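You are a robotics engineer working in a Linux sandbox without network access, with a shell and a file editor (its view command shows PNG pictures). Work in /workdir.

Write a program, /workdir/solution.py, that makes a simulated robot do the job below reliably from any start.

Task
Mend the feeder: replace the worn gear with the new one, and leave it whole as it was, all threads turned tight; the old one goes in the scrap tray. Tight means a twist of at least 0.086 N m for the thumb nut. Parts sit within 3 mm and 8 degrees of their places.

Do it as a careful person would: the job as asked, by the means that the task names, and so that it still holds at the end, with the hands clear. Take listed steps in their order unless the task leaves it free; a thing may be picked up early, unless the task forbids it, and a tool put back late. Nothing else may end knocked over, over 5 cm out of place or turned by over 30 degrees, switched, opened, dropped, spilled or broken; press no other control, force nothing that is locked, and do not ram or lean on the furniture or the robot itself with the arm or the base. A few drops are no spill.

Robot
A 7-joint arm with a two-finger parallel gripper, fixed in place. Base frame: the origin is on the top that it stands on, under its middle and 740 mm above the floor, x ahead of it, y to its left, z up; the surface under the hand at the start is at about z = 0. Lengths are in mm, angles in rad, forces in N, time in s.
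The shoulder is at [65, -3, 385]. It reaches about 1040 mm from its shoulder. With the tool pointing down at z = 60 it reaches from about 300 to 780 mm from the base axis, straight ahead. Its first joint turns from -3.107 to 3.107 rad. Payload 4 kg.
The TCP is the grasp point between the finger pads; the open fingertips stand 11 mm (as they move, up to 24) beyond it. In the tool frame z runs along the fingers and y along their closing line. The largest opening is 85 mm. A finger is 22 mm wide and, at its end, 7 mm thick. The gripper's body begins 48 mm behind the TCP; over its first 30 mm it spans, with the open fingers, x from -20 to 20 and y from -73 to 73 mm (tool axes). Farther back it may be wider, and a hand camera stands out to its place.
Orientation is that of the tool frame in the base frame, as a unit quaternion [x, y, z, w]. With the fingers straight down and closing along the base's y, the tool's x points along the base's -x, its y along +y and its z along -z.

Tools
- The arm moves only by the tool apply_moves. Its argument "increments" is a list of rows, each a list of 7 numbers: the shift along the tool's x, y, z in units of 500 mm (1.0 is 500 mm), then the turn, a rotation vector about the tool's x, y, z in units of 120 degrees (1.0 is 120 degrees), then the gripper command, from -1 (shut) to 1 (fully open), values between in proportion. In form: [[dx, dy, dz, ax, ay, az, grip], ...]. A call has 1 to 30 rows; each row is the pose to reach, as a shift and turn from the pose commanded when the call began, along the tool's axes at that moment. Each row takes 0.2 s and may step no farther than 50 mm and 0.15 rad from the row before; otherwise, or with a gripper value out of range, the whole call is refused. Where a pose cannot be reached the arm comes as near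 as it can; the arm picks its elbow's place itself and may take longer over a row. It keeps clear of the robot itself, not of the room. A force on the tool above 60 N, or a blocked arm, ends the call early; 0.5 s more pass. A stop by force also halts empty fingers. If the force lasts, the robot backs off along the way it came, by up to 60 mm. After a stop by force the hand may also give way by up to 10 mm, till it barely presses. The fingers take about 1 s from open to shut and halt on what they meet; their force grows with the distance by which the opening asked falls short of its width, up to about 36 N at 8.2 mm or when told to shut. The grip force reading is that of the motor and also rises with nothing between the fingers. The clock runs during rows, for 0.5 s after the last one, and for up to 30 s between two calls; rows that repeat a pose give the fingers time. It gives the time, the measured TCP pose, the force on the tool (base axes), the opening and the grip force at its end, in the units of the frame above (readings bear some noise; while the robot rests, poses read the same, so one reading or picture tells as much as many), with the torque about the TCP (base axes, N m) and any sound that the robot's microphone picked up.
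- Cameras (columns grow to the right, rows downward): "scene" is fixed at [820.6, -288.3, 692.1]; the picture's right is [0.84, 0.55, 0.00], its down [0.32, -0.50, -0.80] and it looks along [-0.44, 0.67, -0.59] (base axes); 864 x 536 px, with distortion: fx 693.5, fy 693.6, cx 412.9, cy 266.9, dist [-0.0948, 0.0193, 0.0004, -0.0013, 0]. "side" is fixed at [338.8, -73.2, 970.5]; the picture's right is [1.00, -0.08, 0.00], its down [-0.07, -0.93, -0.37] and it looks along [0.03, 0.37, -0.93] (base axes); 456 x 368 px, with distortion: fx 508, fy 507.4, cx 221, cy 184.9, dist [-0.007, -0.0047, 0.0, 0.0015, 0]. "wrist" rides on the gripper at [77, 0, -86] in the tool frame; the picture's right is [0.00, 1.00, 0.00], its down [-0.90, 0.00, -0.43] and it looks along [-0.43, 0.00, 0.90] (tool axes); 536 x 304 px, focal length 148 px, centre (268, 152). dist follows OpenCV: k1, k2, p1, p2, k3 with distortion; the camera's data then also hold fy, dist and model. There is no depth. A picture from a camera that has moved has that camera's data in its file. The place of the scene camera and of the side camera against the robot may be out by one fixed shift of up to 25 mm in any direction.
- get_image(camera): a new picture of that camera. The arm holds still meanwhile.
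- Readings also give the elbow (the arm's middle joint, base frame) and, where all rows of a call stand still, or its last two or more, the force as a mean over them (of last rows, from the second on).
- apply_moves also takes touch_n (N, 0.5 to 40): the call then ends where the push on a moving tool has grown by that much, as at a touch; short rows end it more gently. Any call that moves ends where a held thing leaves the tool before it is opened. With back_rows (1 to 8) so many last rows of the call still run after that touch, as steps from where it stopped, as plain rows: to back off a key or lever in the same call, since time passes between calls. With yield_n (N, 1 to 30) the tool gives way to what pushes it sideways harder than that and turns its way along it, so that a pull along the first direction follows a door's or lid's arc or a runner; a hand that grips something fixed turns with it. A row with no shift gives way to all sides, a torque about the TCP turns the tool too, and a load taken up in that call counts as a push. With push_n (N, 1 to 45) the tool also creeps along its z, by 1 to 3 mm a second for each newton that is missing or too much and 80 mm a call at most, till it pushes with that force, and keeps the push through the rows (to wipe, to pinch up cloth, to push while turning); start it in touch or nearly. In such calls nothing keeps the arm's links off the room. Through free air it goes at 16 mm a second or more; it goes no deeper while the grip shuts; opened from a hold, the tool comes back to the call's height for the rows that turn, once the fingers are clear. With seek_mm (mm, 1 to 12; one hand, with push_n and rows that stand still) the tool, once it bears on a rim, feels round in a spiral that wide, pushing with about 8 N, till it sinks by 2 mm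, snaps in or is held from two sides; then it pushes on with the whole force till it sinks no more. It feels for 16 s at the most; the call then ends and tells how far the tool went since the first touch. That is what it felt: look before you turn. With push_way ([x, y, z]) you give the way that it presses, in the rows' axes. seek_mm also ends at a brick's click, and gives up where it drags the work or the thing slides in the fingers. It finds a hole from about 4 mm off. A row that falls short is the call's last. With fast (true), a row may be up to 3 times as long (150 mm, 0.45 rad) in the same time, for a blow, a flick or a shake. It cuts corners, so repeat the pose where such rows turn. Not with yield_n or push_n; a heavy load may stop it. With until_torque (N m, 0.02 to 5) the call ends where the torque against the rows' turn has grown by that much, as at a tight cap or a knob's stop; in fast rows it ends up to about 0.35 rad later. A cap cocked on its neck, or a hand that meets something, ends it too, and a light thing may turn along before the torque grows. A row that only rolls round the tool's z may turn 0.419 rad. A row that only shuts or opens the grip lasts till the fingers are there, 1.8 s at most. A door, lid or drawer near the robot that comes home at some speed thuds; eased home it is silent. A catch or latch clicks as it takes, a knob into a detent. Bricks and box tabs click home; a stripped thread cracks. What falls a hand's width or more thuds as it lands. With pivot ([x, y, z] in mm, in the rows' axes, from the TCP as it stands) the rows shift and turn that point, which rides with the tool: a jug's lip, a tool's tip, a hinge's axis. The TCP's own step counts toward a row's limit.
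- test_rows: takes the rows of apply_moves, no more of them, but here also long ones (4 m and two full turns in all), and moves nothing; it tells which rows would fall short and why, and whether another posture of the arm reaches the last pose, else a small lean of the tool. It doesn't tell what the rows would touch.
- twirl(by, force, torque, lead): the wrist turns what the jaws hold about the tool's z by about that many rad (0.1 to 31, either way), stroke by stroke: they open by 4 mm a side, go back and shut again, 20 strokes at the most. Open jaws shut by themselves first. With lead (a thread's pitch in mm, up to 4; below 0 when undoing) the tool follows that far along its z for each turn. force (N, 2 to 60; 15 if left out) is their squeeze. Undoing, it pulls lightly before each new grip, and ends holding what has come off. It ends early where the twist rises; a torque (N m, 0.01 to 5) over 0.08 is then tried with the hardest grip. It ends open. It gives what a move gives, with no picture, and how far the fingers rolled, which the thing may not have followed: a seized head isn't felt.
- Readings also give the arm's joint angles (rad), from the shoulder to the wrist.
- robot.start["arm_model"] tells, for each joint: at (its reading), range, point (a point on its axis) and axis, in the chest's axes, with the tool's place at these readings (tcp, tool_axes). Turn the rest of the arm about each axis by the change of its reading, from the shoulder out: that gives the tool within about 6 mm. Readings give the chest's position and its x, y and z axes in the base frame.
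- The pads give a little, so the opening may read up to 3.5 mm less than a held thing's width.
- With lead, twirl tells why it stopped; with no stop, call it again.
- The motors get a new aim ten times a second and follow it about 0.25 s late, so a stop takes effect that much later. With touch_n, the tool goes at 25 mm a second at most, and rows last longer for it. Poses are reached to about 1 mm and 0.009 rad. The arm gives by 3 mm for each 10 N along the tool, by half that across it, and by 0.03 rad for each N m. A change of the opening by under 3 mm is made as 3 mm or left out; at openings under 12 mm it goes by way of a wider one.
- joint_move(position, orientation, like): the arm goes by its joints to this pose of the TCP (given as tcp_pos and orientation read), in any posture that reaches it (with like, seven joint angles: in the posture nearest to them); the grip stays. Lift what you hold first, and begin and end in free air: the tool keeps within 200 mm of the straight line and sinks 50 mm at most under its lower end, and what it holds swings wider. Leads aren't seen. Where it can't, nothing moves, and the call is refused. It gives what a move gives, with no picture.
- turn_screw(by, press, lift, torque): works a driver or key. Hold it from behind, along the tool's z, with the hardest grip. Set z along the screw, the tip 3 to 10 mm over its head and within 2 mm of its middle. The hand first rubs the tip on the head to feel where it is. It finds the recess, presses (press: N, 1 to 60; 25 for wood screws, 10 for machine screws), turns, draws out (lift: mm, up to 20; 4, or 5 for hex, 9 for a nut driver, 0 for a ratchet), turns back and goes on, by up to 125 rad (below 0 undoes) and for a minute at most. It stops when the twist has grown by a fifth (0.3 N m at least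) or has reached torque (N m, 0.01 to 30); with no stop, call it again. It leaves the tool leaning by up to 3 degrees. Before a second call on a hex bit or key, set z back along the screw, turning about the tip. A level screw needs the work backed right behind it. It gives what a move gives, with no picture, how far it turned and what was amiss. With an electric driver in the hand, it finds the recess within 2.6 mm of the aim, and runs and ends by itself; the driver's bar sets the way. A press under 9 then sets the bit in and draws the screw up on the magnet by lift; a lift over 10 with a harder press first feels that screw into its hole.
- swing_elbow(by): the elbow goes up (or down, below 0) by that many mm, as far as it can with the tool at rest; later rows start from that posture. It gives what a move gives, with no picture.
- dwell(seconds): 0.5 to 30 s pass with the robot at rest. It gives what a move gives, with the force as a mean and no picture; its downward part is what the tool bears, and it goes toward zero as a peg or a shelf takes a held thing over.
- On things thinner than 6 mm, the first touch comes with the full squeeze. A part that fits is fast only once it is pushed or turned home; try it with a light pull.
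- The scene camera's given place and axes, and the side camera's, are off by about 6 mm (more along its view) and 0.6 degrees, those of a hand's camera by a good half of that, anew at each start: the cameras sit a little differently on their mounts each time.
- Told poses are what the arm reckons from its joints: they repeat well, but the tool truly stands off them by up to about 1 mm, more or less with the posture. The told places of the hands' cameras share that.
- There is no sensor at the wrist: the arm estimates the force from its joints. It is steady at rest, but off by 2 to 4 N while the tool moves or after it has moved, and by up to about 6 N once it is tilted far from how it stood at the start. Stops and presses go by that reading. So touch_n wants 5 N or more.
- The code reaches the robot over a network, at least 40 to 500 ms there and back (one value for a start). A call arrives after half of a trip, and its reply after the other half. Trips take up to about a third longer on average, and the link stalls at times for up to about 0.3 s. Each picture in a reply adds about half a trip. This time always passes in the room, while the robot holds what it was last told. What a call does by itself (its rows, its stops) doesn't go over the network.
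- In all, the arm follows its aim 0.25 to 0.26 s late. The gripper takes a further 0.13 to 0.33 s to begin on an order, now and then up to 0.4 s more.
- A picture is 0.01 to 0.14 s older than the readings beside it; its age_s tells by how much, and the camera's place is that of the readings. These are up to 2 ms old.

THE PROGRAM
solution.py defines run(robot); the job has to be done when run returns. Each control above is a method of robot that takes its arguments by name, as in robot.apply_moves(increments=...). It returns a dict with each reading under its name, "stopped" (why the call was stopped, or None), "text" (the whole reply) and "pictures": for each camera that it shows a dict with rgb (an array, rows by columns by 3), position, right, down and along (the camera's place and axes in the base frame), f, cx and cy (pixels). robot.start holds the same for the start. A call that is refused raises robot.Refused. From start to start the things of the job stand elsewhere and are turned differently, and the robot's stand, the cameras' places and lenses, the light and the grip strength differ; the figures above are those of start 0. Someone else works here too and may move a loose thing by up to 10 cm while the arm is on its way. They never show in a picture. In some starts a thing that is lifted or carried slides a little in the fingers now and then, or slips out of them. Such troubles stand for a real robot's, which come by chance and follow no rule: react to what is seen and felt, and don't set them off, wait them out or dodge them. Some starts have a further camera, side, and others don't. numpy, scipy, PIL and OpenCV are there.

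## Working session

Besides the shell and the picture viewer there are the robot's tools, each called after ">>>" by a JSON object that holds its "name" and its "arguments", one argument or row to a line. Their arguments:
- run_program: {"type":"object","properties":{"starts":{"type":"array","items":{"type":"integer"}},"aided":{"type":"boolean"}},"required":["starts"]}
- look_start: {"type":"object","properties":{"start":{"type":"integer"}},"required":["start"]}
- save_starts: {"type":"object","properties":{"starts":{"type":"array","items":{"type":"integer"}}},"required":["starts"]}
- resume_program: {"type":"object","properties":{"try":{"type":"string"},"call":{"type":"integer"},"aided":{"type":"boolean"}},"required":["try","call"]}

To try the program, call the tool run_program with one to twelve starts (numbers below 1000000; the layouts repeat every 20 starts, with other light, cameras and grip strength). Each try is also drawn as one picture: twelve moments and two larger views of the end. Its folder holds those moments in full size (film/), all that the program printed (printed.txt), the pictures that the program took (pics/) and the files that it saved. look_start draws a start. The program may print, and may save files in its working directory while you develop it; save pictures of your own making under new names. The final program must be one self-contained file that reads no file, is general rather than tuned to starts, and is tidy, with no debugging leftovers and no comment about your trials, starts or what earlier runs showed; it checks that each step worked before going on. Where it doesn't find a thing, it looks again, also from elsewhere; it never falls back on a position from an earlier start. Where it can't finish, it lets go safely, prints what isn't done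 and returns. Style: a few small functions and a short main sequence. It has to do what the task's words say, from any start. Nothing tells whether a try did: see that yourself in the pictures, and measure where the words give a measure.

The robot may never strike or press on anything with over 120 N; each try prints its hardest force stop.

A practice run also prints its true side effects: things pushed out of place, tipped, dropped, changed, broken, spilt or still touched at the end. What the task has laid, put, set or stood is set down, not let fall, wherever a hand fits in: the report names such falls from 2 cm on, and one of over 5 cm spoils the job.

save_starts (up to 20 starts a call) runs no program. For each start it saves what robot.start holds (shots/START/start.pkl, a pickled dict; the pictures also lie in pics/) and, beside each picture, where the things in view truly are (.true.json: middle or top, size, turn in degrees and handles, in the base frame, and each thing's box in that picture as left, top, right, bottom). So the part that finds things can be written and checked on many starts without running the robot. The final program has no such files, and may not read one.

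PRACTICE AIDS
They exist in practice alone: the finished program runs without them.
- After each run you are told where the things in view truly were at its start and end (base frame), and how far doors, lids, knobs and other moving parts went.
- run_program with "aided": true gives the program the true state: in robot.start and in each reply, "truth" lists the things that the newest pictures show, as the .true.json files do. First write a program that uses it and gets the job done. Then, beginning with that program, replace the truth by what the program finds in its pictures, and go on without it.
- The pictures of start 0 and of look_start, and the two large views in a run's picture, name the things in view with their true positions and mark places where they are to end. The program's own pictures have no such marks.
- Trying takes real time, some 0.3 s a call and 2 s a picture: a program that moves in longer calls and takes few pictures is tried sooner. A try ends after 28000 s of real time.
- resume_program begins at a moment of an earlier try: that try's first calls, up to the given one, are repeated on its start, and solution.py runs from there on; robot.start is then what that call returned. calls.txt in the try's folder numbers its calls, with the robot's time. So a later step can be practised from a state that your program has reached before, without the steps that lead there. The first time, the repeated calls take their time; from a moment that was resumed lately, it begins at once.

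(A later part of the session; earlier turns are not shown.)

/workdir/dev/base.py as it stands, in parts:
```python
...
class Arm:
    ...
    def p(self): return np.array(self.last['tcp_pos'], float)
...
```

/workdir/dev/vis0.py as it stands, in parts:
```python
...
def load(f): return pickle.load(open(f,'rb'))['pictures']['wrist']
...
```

```bash
cd /workdir; ls; ls dev runs; cat dev/base.py; cat dev/vis0.py; cat dev/e10.py; cat dev/mont.py
```

```text
dev
pics
runs
shots
solution.py
start0
dev:
base.py
e1.py
e10.py
e2.py
e3.py
e4.py
e5.py
e6.py
e7.py
e8.py
e9.py
mont.py
vis0.py

runs:
002_start0
003_start0
004_start0
005_start0
006_start0
007_start0
008_start0
009_start0
010_start0
011_start0
011_start1
011_start2
011_start3
011_start4
011_start5
011_start6
011_start7
011_start8
011_start9
import numpy as np, cv2, pickle, time
from scipy.spatial.transform import Rotation as Rot
np.set_printoptions(precision=2, suppress=True, linewidth=200)

def down(phi):
    c, s = np.cos(phi), np.sin(phi)
    return np.array([[c, s, 0], [s, -c, 0], [0, 0, -1.0]])

class Arm:
    def __init__(self, robot):
        self.r = robot
        self.last = robot.start
        self.grip = float(np.clip(self.last['grip_width'] / 42.5 - 1, -1, 1))
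    @property
    def p(self): return np.array(self.last['tcp_pos'], float)
    @property
    def R(self): return Rot.from_quat(self.last['orientation']).as_matrix()
    def note(self, rep, tag=''):
        self.last = rep
        R = self.R
        std = {'stopped','text','clock','tcp_pos','orientation','contact_force','wrist_torque','grip_width','finger_force','joint angles','elbow',"joints allow a turn about the tool's z of",'chest position','chest axes',"truth","pictures","mean force"}
        print(tag, 't', rep['clock'], 'p', rep['tcp_pos'], 'phi %.1f tilt' % np.degrees(np.arctan2(R[1,0],R[0,0])), np.degrees(R[:2,2]).round(1), 'F', rep['contact_force'], 'T', rep['wrist_torque'], 'w', rep['grip_width'], rep['finger_force'], 'j7', rep['joint angles'][6], 'STOP '+str(rep['stopped'])[:130] if rep['stopped'] else '', {k:v for k,v in rep.items() if k not in std and not k.startswith('stopped')} or '')
        return rep
    def move(self, p=None, R=None, width=None, step=40, hold=0, tag='move', **kw):
        p = self.p if p is None else np.asarray(p, float)
        R = self.R if R is None else R
        if width is not None:
            self.grip = width / 42.5 - 1
        while True:
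            d = self.R.T @ (p - self.p)
            a = Rot.from_matrix(self.R.T @ R).as_rotvec()
            n = max(1, int(np.ceil(max(np.linalg.norm(d) / step, np.linalg.norm(a) / 0.14))))
            k = min(n, 30 - hold)
            rows = [[*(d * i / n / 500), *(a * i / n / np.radians(120)), self.grip] for i in range(1, k + 1)]
            rows += [rows[-1]] * hold
            rep = self.note(self.r.apply_moves(increments=[[float(x) for x in r] for r in rows], **kw), tag)
            if rep['stopped'] or k == n:
                return rep
    def still(self, width=None, n=1, tag='still', **kw):
        if width is not None:
            self.grip = width / 42.5 - 1
        return self.note(self.r.apply_moves(increments=[[0,0,0,0,0,0,self.grip]]*n, **kw), tag)
    def fine(self, p, R, tol=0.2):
        for i in range(4):
            self.move(p, R, tag='fine')
            if np.linalg.norm(self.p - p) < tol and Rot.from_matrix(self.R.T @ R).magnitude() < 0.004: break
    def snap(self, name, cam='wrist'):
        rep = self.r.get_image(camera=cam)
        pic = rep['pictures'][cam]
        pickle.dump(dict(rep, state={k:v for k,v in self.last.items() if k!='pictures'}), open(f'{name}.pkl', 'wb'))
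        cv2.imwrite(f'{name}.png', pic['rgb'][..., ::-1])
        return rep

def things(rep, name):
    t = rep['truth']
    return [x for x in t if x['name'] == name]
def tell(rep):
    print('   TRUE', [(x['name'][:7], x['centre'], x['yaw'], x['tilt']) for x in rep['truth'] if x['name'] not in ('leaflet','scrap tray')])
import numpy as np, cv2, pickle
from scipy.spatial.transform import Rotation as Rot
from scipy.optimize import least_squares
np.set_printoptions(precision=2, suppress=True, linewidth=200)
class View:
    def __init__(s, pic, mount=np.zeros(6)):
        s.pic=pic; s.rgb=pic['rgb'].astype(np.float32)
        R=Rot.from_matrix(np.column_stack([pic['right'],pic['down'],pic['along']])).as_matrix()
        s.p=np.asarray(pic['position'])+R@mount[:3]; s.R=R@Rot.from_rotvec(mount[3:]).as_matrix()
        s.f=pic['f']; s.c=np.array([pic['cx'],pic['cy']])-0.5
    def project(s,P):
        q=(np.asarray(P,float)-s.p)@s.R
        return q[...,:2]/q[...,2:]*s.f+s.c
    def hit(s,uv,z):
        d=s.R@np.r_[(np.asarray(uv)-s.c)/s.f,1]
        return s.p+d*(z-s.p[2])/d[2]
    def plan(s,c,half,res):
        a=np.arange(-half,half+res/2,res); X,Y=np.meshgrid(a,-a)
        uv=s.project(np.dstack([X+c[0],Y+c[1],0*X+c[2]])).astype(np.float32)
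        return cv2.remap(s.rgb,uv[...,0],uv[...,1],cv2.INTER_CUBIC)
def load(f): return pickle.load(open(f,'rb'))['pictures']['wrist']
def blob(v,P,r,fn,res=0.2):
    c=np.array(P,float)
    for it in range(4):
        half=r+2.5
        g=fn(v.plan(c,half,res)); a=np.arange(-half,half+res/2,res); X,Y=np.meshgrid(a,-a); D=np.hypot(X,Y)
        hi=np.median(g[D<r*.6]); lo=np.median(g[(D>r+1.2)&(D<half)])
        w=np.clip(((g-lo)/(hi-lo)-.3)/.4,0,1)*(D<half)
        c[:2]+=[(w*X).sum()/w.sum(),(w*Y).sum()/w.sum()]
    return c, np.sqrt(w.sum()*res*res/np.pi)
def run(robot):
    A = Arm(robot)
    f = np.array(things(robot.start, 'cooling fan')[0]['centre'], float)*[1,1,0]
    az = np.arctan2(f[1], f[0])
    A.move(A.p*[1,1,0]+[0,0,400])
    def over(c, phi, z, back=77): return np.array([c[0]-back*np.cos(phi), c[1]-back*np.sin(phi), z])
    phi = az-2.0
    A.note(robot.joint_move(position=list(map(float,over(f,phi,400,0))), orientation=list(Rot.from_matrix(down(phi)).as_quat()), like=[az, .5, 0, 1.3, 0, 1.3, phi - az]), 'joint')
    A.snap('top0')
    A.move(over(f,phi,260,20), down(phi)); A.snap('mid0')
    for i, d in enumerate((-2.0, -1.0, 0, 1.0, 2.0)):
        A.move(over(f,az+d,140,35), down(az+d)); A.snap(f'c{i}')
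    A.move(over(f,az+2,260,20), down(az+2)); A.snap('mid1')
    A.move(over(f,az,260,20), down(az)); r=A.snap('mid2')
    A.note(robot.swing_elbow(by=200),'elbow'); print(A.last['joint angles'])
    g = np.array(things(r, 'new gear')[0]['centre'], float)
    fy = np.radians(things(robot.start, 'cooling fan')[0]['yaw'])
    A.move(over(g,fy,200,60), down(fy))
    A.move(over(g,fy,140,60), down(fy)); A.snap('g0')
    A.move(over(g,fy,140,0), down(fy)); A.snap('g1')
    A.snap('scene','scene')
import sys, cv2, numpy as np
out, cols, sc = sys.argv[1], int(sys.argv[2]), float(sys.argv[3])
args = sys.argv[4:]
crop=None
if args[0].startswith('crop='):
    crop=[int(x) for x in args[0][5:].split(',')]; args=args[1:]
ims=[]
for f in args:
    im=cv2.imread(f)
    if crop: im=im[crop[1]:crop[3],crop[0]:crop[2]]
    im=cv2.resize(im,None,fx=sc,fy=sc,interpolation=cv2.INTER_CUBIC if sc>1 else cv2.INTER_AREA)
    cv2.putText(im,'/'.join(f.split('/')[-2:])[-32:],(4,14),0,0.45,(0,255,255),1)
    ims.append(im)
h=max(i.shape[0] for i in ims); w=max(i.shape[1] for i in ims)
ims=[np.pad(i,((0,h-i.shape[0]),(0,w-i.shape[1]),(0,0))) for i in ims]
while len(ims)%cols: ims.append(np.zeros_like(ims[0]))
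cv2.imwrite(out,np.vstack([np.hstack(ims[r:r+cols]) for r in range(0,len(ims),cols)]))
```

View /workdir/start0/pics/000_scene.png

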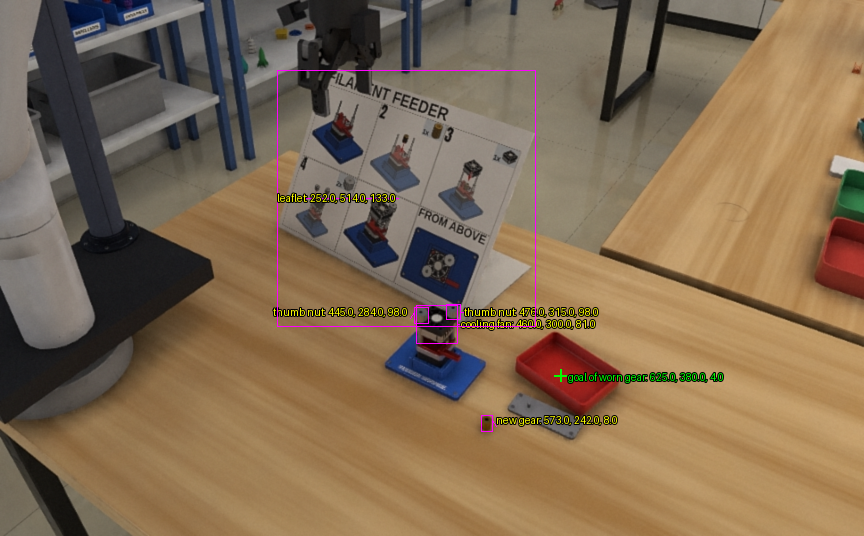

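```bash
cd /workdir; ls runs/011_start1; python3 dev/mont.py /tmp/m.png 3 1 runs/011_start1/{top0,mid0,mid1,mid2,c0,c1,c2,c3,c4,g0,g1}.png; cat shots/1/pics/*scene.true.json | head -c 2500
```

```text
c0.pkl
c0.png
c1.pkl
c1.png
c2.pkl
c2.png
c3.pkl
c3.png
c4.pkl
c4.png
calls.txt
film
film.png
g0.pkl
g0.png
g1.pkl
g1.png
mid0.pkl
mid0.png
mid1.pkl
mid1.png
mid2.pkl
mid2.png
pics
printed.txt
scene.pkl
scene.png
solution.py
top0.pkl
top0.png
{"time_s": 0.0, "things": [{"name": "new gear", "centre": [428.0, 386.0, 8.0], "size": [11.0, 11.0, 15.0], "yaw": 64.0, "tilt": 0, "foot_top_z": [0.0, 15.0], "box": [509, 395, 520, 411]}, {"name": "cooling fan", "centre": [410.0, 300.0, 81.0], "size": [40.0, 40.0, 21.0], "yaw": 0.0, "tilt": 0, "foot_top_z": [70.0, 91.0], "box": [424, 340, 473, 374]}, {"name": "thumb nut", "centre": [426.0, 315.0, 98.0], "size": [17.0, 18.0, 14.0], "yaw": 0.0, "tilt": 0, "foot_top_z": [91.0, 105.0], "box": [459, 335, 476, 351]}, {"name": "thumb nut", "centre": [395.0, 284.0, 98.0], "size": [17.0, 18.0, 14.0], "yaw": 0.0, "tilt": 0, "foot_top_z": [91.0, 105.0], "box": [421, 332, 437, 348]}, {"name": "worn gear", "centre": [410.0, 300.0, 59.0], "size": [11.0, 11.0, 15.0], "yaw": 0.0, "tilt": 0, "foot_top_z": [51.0, 66.0], "box": [442, 372, 454, 383]}, {"name": "scrap tray", "top": [522.0, 399.0, 4.0], "size": [110.0, 80.0], "yaw": -162.0}, {"name": "leaflet", "centre": [310.0, 579.0, 133.0], "size": [420.0, 193.0, 265.0], "yaw": 0.0, "tilt": 0, "foot_top_z": [0.0, 265.0], "box": [430, 158, 726, 416]}, {"name": "scrap tray", "centre": [522.0, 399.0, 13.0], "size": [120.0, 90.0, 25.0], "yaw": -162.0, "tilt": 0, "foot_top_z": [0.0, 25.0], "box": [514, 390, 645, 468]}]}
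```

View /tmp/m.png

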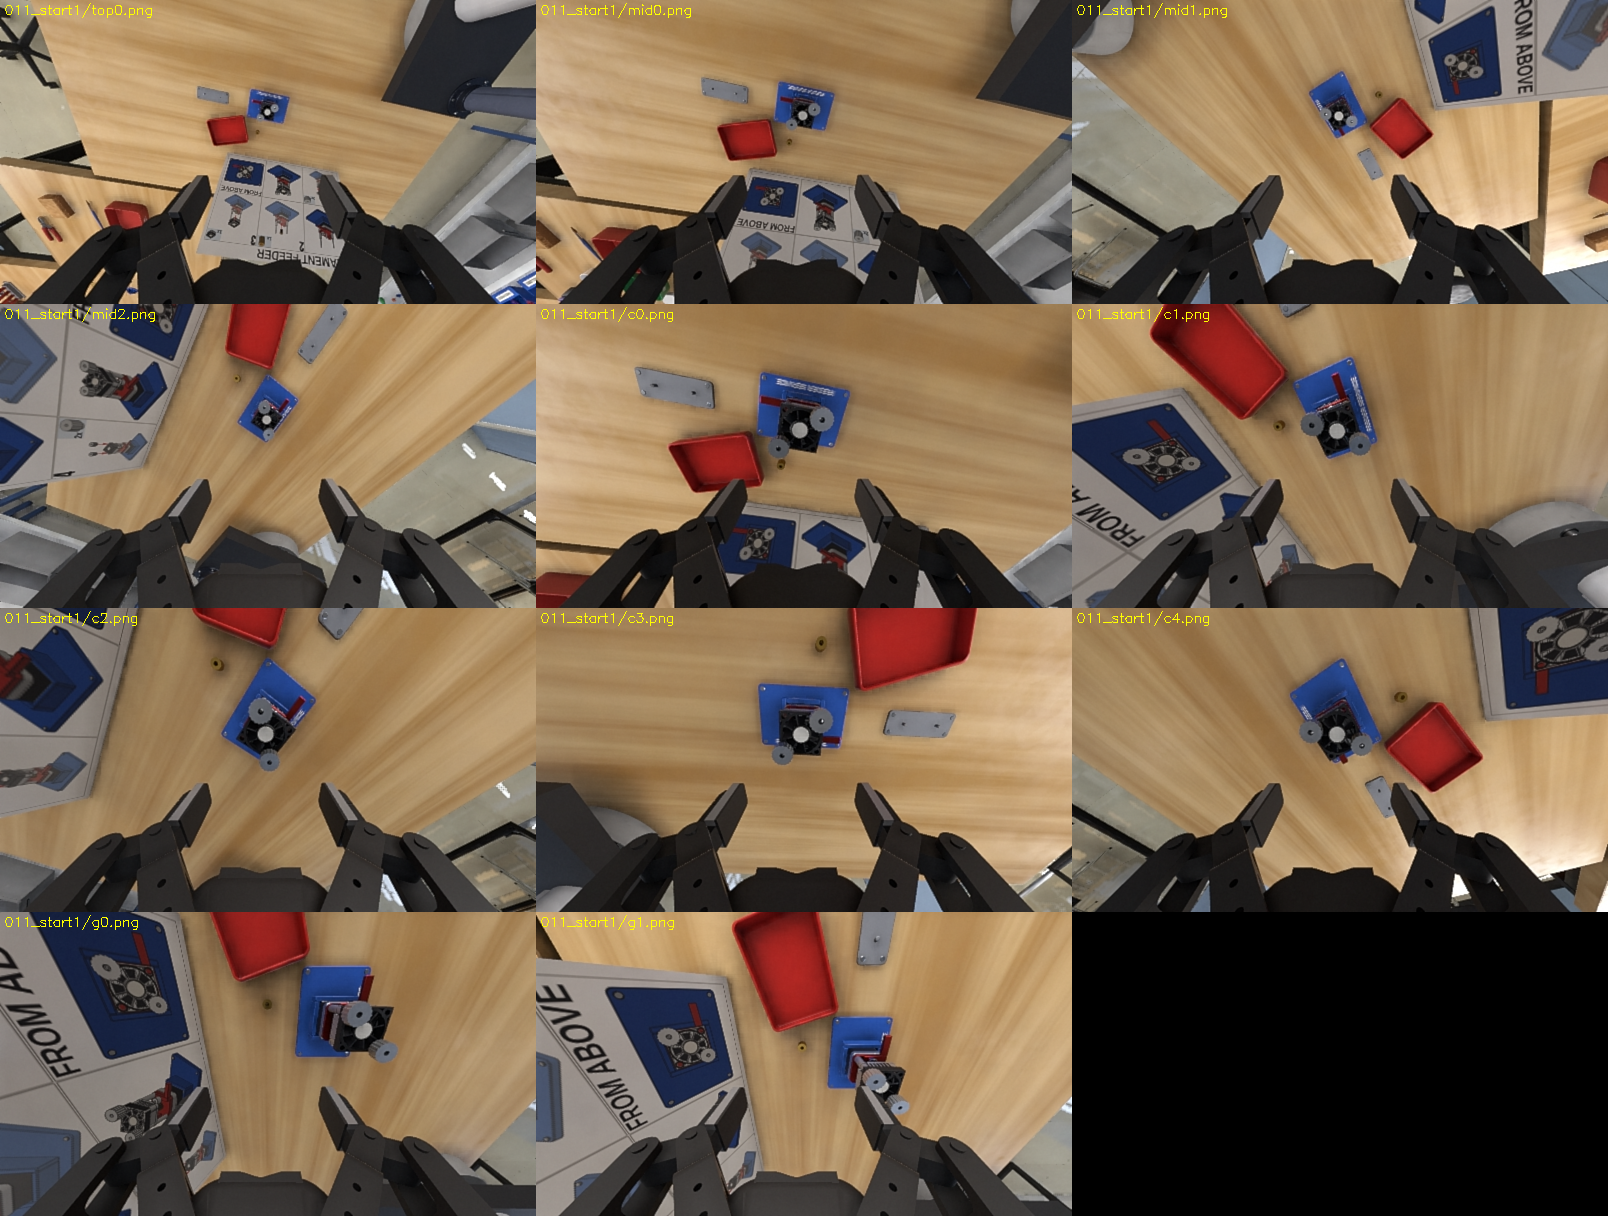

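```bash
cd /workdir; python3 dev/mont.py /tmp/m.png 3 1 runs/011_start{0,3,4,5,6,7,8,9}/mid0.png;  python3 dev/mont.py /tmp/m2.png 4 2 crop=170,10,370,190 runs/011_start{0,3,4,5,6,7,8,9}/c2.png; python3 - <<'E'
import json,glob
for s in range(20):
    t=json.load(open(glob.glob(f'shots/{s}/pics/*scene.true.json')[0]))['things']
    d={}
    for x in t:
        if 'centre' in x: d.setdefault(x['name'],[]).append((x['centre'][:2],x['yaw']))
    import pickle
    st=pickle.load(open(f'shots/{s}/start.pkl','rb'))
    print(s,[round(v) for v in st['tcp_pos']],[round(v,1) for v in st['joint angles']],list(st['pictures']),'fan',d.get('cooling fan'),'gear',d.get('new gear'),'tray',d.get('scrap tray'),'leaf',d.get('leaflet'))
E
```

```text
0 [254, 384, 328] [1.0, 0.4, -0.1, 1.7, 0.0, 1.1, 2.0] ['scene', 'wrist', 'side'] fan [([460.0, 300.0], 0.0)] gear [([573.0, 242.0], 66.0)] tray None leaf [([252.0, 514.0], -6.0)]
1 [389, 376, 281] [0.8, 0.6, -0.1, 1.5, 0.1, 1.1, 2.2] ['scene', 'wrist', 'side'] fan [([410.0, 300.0], 0.0)] gear [([428.0, 386.0], 64.0)] tray [([522.0, 399.0], -162.0)] leaf [([310.0, 579.0], 0.0)]
2 [-218, 306, 386] [2.3, 0.3, 0.0, 1.6, -0.0, 1.3, 0.8] ['scene', 'wrist', 'side'] fan [([7.0, 431.0], 45.0)] gear [([124.0, 350.0], -2.0)] tray None leaf [([-276.0, 449.0], 60.0)]
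3 [-99, 449, 306] [1.7, 0.5, -0.4, 1.5, 0.2, 1.1, 1.0] ['scene', 'wrist', 'side'] fan [([148.0, 573.0], 45.0)] gear [([161.0, 439.0], -26.0)] tray None leaf [([-137.0, 580.0], 31.0)]
4 [478, 66, 367] [-0.5, 0.5, -0.9, 1.6, 0.4, 1.3, 2.6] ['scene', 'wrist', 'side'] fan [([510.0, 300.0], 0.0)] gear [([654.0, 258.0], 81.0)] tray None leaf None
5 [471, -4, 352] [0.9, 0.7, 1.6, 1.7, -0.7, 1.5, -2.4] ['scene', 'wrist', 'side'] fan [([460.0, 250.0], 0.0)] gear [([734.0, 272.0], 114.0)] tray [([523.0, 141.0], 107.0)] leaf None
6 [479, 257, 334] [0.3, 0.5, -0.4, 1.4, 0.2, 1.2, 2.4] ['scene', 'wrist', 'side'] fan [([537.0, -113.0], -45.0)] gear [([493.0, -180.0], 10.0)] tray None leaf [([638.0, 117.0], -40.0)]
7 [587, 139, 342] [-0.2, 0.8, -0.9, 1.2, 0.6, 1.4, 2.5] ['scene', 'wrist', 'side'] fan [([510.0, 250.0], 0.0)] gear [([603.0, 182.0], -64.0)] tray [([662.0, 346.0], 82.0)] leaf None
8 [450, -303, 350] [-0.5, 0.5, 0.3, 1.4, -0.1, 1.3, -2.4] ['scene', 'wrist', 'side'] fan [([573.0, -148.0], -45.0)] gear [([639.0, -305.0], 89.0)] tray None leaf None
9 [193, -388, 296] [-1.2, 0.4, 0.0, 1.8, -0.0, 1.0, -1.9] ['scene', 'wrist', 'side'] fan [([537.0, -184.0], -45.0)] gear [([608.0, -213.0], -75.0)] tray None leaf None
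10 [495, 136, 365] [-0.2, 0.5, -0.8, 1.5, 0.4, 1.3, 2.5] ['scene', 'wrist', 'side'] fan [([431.0, -7.0], -45.0)] gear [([349.0, -128.0], -37.0)] tray [([640.0, -67.0], -45.0)] leaf [([482.0, 231.0], -37.0)]
11 [312, -441, 340] [-0.9, 0.5, 0.3, 1.4, -0.1, 1.3, -2.0] ['scene', 'wrist', 'side'] fan [([510.0, -100.0], 0.0)] gear [([704.0, 30.0], 78.0)] tray None leaf None
12 [474, 265, 379] [0.4, 0.5, -0.3, 1.3, 0.1, 1.3, 2.5] ['scene', 'wrist', 'side'] fan [([502.0, -78.0], -45.0)] gear [([573.0, -263.0], -4.0)] tray None leaf [([570.0, 151.0], -29.0)]
13 [541, -46, 308] [0.5, 0.6, 0.9, 1.5, -0.5, 1.2, -2.6] ['scene', 'wrist', 'side'] fan [([410.0, 200.0], 0.0)] gear [([406.0, 344.0], 89.0)] tray None leaf None
14 [423, 330, 324] [0.6, 0.5, -0.2, 1.5, 0.1, 1.2, 2.3] ['scene', 'wrist', 'side'] fan [([310.0, 250.0], 0.0)] gear [([207.0, 248.0], -166.0)] tray [([500.0, 355.0], 0.0)] leaf [([227.0, 525.0], 1.0)]
15 [240, 374, 328] [1.0, 0.3, -0.1, 1.7, 0.0, 1.1, 2.0] ['scene', 'wrist', 'side'] fan [([460.0, 250.0], 0.0)] gear [([492.0, 353.0], 31.0)] tray None leaf [([342.0, 511.0], -4.0)]
16 [536, -27, 327] [-0.7, 0.8, -1.3, 1.5, 0.8, 1.4, 2.6] ['scene', 'wrist', 'side'] fan [([573.0, -148.0], -45.0)] gear [([666.0, -166.0], -27.0)] tray [([551.0, -282.0], 35.0)] leaf [([648.0, 53.0], -51.0)]
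17 [460, 9, 388] [-0.7, 0.5, -1.1, 1.6, 0.4, 1.3, 2.7] ['scene', 'wrist', 'side'] fan [([360.0, 200.0], 0.0)] gear [([450.0, 170.0], 135.0)] tray None leaf None
18 [508, 194, 302] [-0.0, 0.6, -0.7, 1.5, 0.4, 1.2, 2.4] ['scene', 'wrist', 'side'] fan [([460.0, 300.0], 0.0)] gear [([291.0, 343.0], -121.0)] tray [([441.0, 194.0], 174.0)] leaf [([360.0, 503.0], -1.0)]
19 [424, 189, 294] [0.0, 0.4, -0.6, 1.8, 0.3, 1.0, 2.4] ['scene', 'wrist', 'side'] fan [([510.0, 300.0], 0.0)] gear [([382.0, 281.0], 146.0)] tray [([650.0, 382.0], 4.0)] leaf [([323.0, 544.0], -7.0)]
```

View /tmp/m.png

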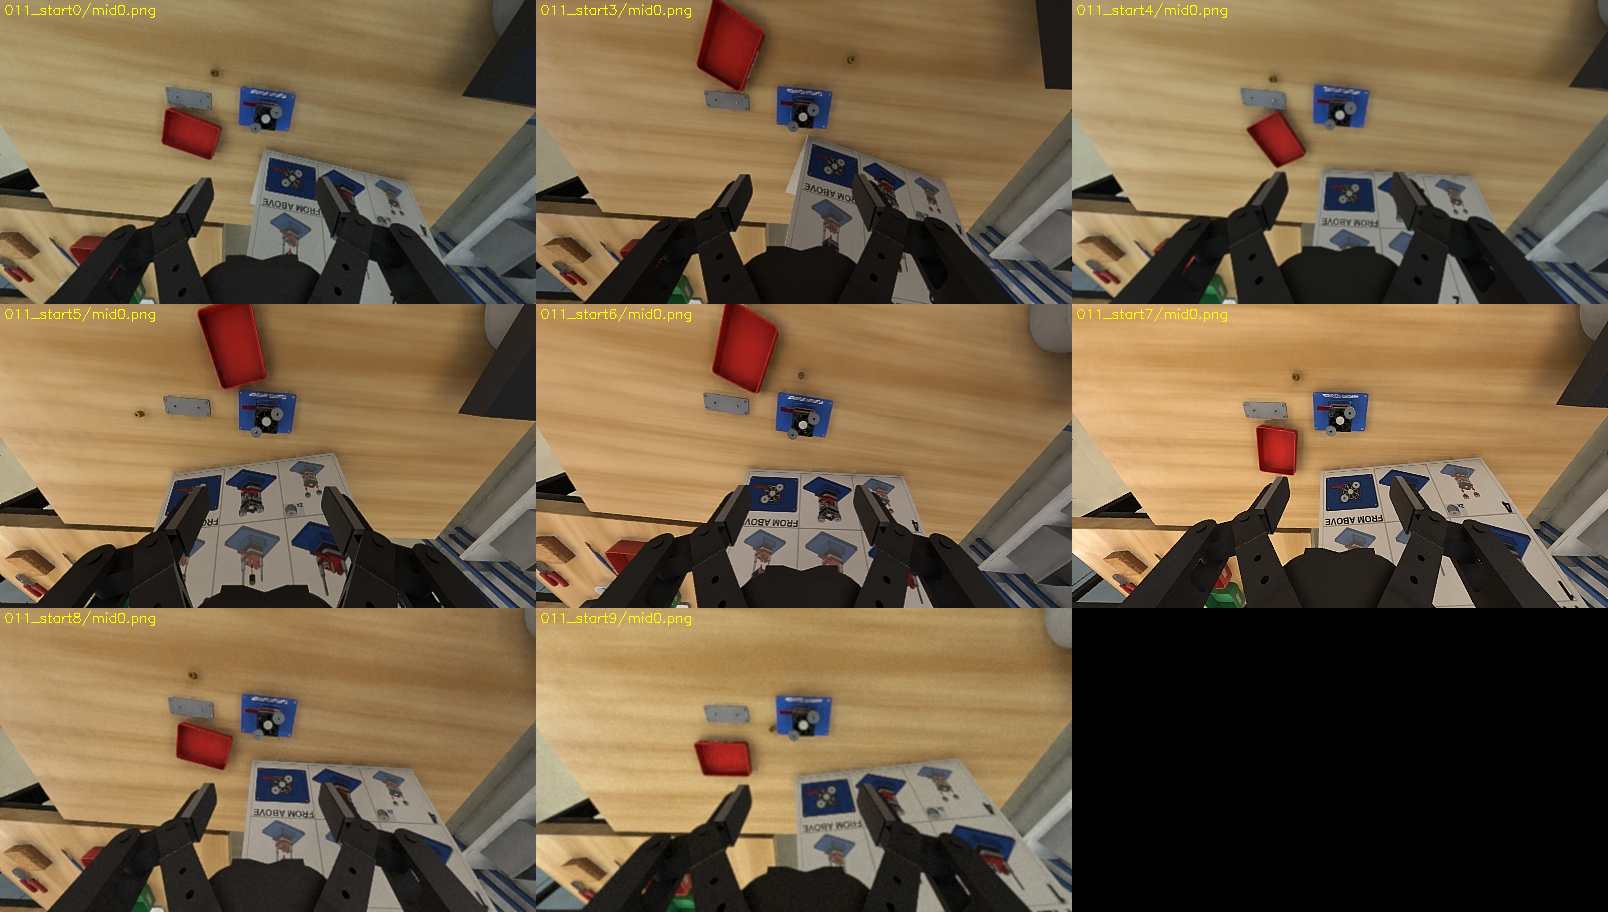

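View /tmp/m2.png

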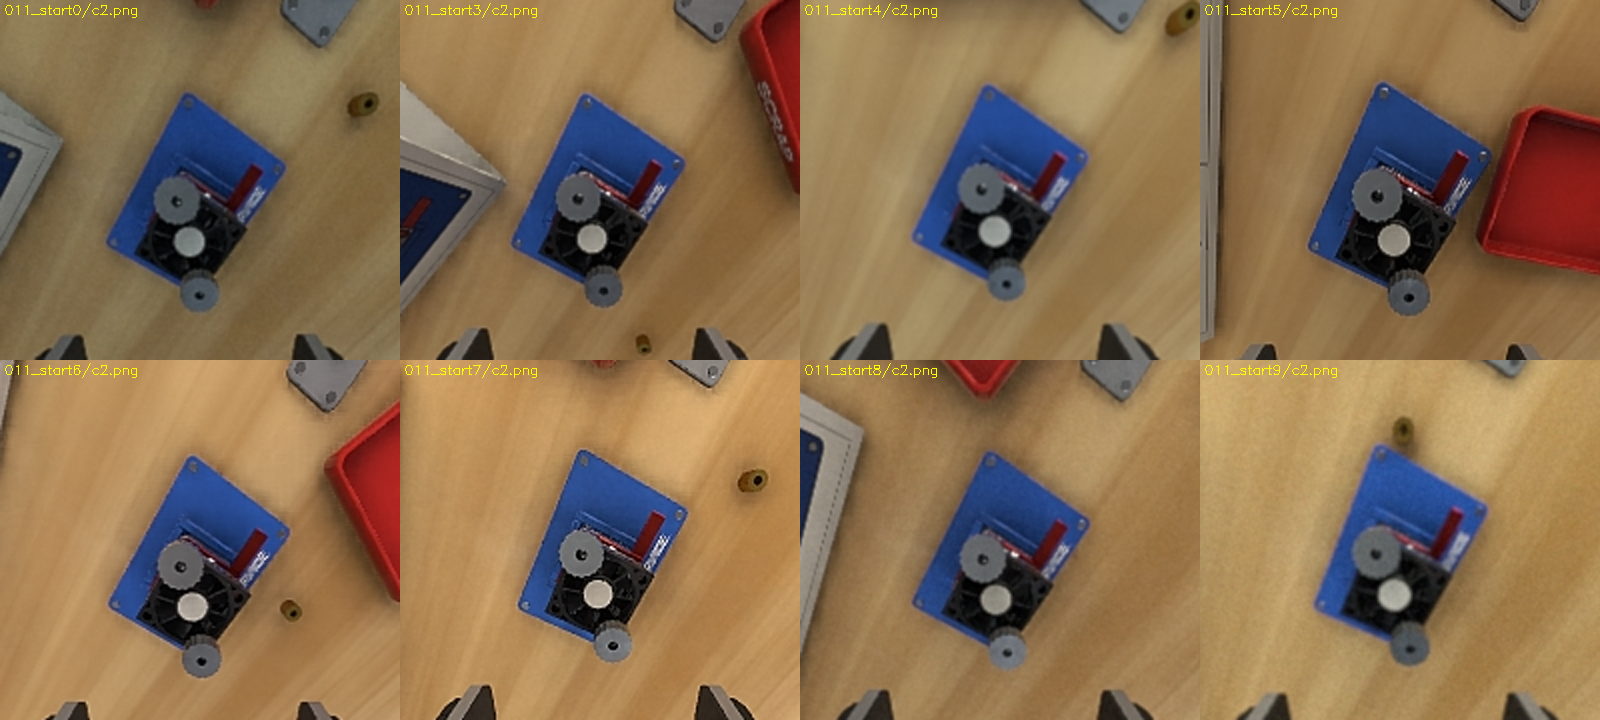

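```bash
cd /workdir; ls runs/00{5,6,7,8,9}_start0/*.png | grep -v film | tr '\n' ' '; python3 dev/mont.py /tmp/m.png 5 2.5 crop=204,100,332,240 $(ls runs/00{6,7,8,9}_start0/*.png | grep -v film | head -25); python3 - <<'E'
import pickle
for s in range(20):
    st=pickle.load(open(f'shots/{s}/start.pkl','rb'))
    print(s,[(c,p['rgb'].shape[:2],round(p['f']),p.get('model'),'dist' in p) for c,p in st['pictures'].items()])
print({k:v for k,v in st['pictures']['scene'].items() if k!='rgb'})
print({k:v for k,v in st['pictures']['wrist'].items() if k!='rgb'})
E
```

```text
runs/005_start0/e0.png runs/005_start0/e1.png runs/005_start0/e2.png runs/005_start0/e3.png runs/005_start0/e4.png runs/005_start0/e5.png runs/005_start0/e6.png runs/005_start0/e7.png runs/005_start0/e8.png runs/005_start0/g0.png runs/005_start0/g1.png runs/005_start0/g2.png runs/005_start0/s.png runs/006_start0/h0.png runs/006_start0/h1.png runs/006_start0/h2.png runs/006_start0/h3.png runs/006_start0/s.png runs/007_start0/k0.png runs/007_start0/k1.png runs/007_start0/k2.png runs/007_start0/k3.png runs/008_start0/l0.png runs/008_start0/l1.png runs/008_start0/l2.png runs/008_start0/l3.png runs/008_start0/l4.png runs/008_start0/l5.png runs/008_start0/l6.png runs/008_start0/l7.png runs/008_start0/l8.png runs/009_start0/m0.png runs/009_start0/m1.png runs/009_start0/m2.png runs/009_start0/m3.png 0 [('scene', (536, 864), 694, 'radial', True), ('wrist', (304, 536), 148, None, False), ('side', (368, 456), 508, 'radial', True)]
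1 [('scene', (536, 864), 694, 'radial', True), ('wrist', (304, 536), 148, None, False), ('side', (368, 456), 500, 'radial', True)]
2 [('scene', (536, 864), 694, 'radial', True), ('wrist', (304, 536), 148, None, False), ('side', (368, 456), 455, 'radial', True)]
3 [('scene', (536, 864), 642, 'radial', True), ('wrist', (304, 536), 148, None, False), ('side', (368, 456), 503, 'radial', True)]
4 [('scene', (536, 864), 694, 'radial', True), ('wrist', (304, 536), 148, None, False), ('side', (368, 456), 508, 'radial', True)]
5 [('scene', (536, 864), 648, 'radial', True), ('wrist', (304, 536), 148, None, False), ('side', (368, 456), 432, 'radial', True)]
6 [('scene', (536, 864), 669, 'radial', True), ('wrist', (304, 536), 148, None, False), ('side', (368, 456), 508, 'radial', True)]
7 [('scene', (536, 864), 680, 'radial', True), ('wrist', (304, 536), 148, None, False), ('side', (368, 456), 508, 'radial', True)]
8 [('scene', (536, 864), 683, 'radial', True), ('wrist', (304, 536), 148, None, False), ('side', (368, 456), 434, 'radial', True)]
9 [('scene', (536, 864), 668, 'radial', True), ('wrist', (304, 536), 148, None, False), ('side', (368, 456), 463, 'radial', True)]
10 [('scene', (536, 864), 662, 'radial', True), ('wrist', (304, 536), 148, None, False), ('side', (368, 456), 395, 'radial', True)]
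11 [('scene', (536, 864), 694, 'radial', True), ('wrist', (304, 536), 148, None, False), ('side', (368, 456), 448, 'radial', True)]
12 [('scene', (536, 864), 604, 'radial', True), ('wrist', (304, 536), 148, None, False), ('side', (368, 456), 462, 'radial', True)]
13 [('scene', (536, 864), 694, 'radial', True), ('wrist', (304, 536), 148, None, False), ('side', (368, 456), 508, 'radial', True)]
14 [('scene', (536, 864), 694, 'radial', True), ('wrist', (304, 536), 148, None, False), ('side', (368, 456), 427, 'radial', True)]
15 [('scene', (536, 864), 694, 'radial', True), ('wrist', (304, 536), 148, None, False), ('side', (368, 456), 508, 'radial', True)]
16 [('scene', (536, 864), 666, 'radial', True), ('wrist', (304, 536), 148, None, False), ('side', (368, 456), 483, 'radial', True)]
17 [('scene', (536, 864), 639, 'radial', True), ('wrist', (304, 536), 148, None, False), ('side', (368, 456), 508, 'radial', True)]
18 [('scene', (536, 864), 694, 'radial', True), ('wrist', (304, 536), 148, None, False), ('side', (368, 456), 508, 'radial', True)]
19 [('scene', (536, 864), 694, 'radial', True), ('wrist', (304, 536), 148, None, False), ('side', (368, 456), 496, 'radial', True)]
{'position': array([ 951.7, -319. ,  439. ]), 'right': array([0.7559, 0.6547, 0.    ]), 'down': array([ 0.2047, -0.2364, -0.9498]), 'along': array([-0.6218,  0.718 , -0.3127]), 'f': 693.5, 'cx': 412.9, 'cy': 266.9, 'fy': 693.6, 'dist': array([-0.0948,  0.0193,  0.0004, -0.0013,  0.    ]), 'model': 'radial', 'age_s': 0.103}
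{'position': array([346.7, 188.9, 379.6]), 'right': array([6.0e-04, 1.0e+00, 1.3e-03]), 'down': array([ 0.9028, -0.0012,  0.4301]), 'along': array([ 4.301e-01,  9.000e-04, -9.028e-01]), 'f': 147.7, 'cx': 268.0, 'cy': 152.0, 'age_s': 0.041}
```

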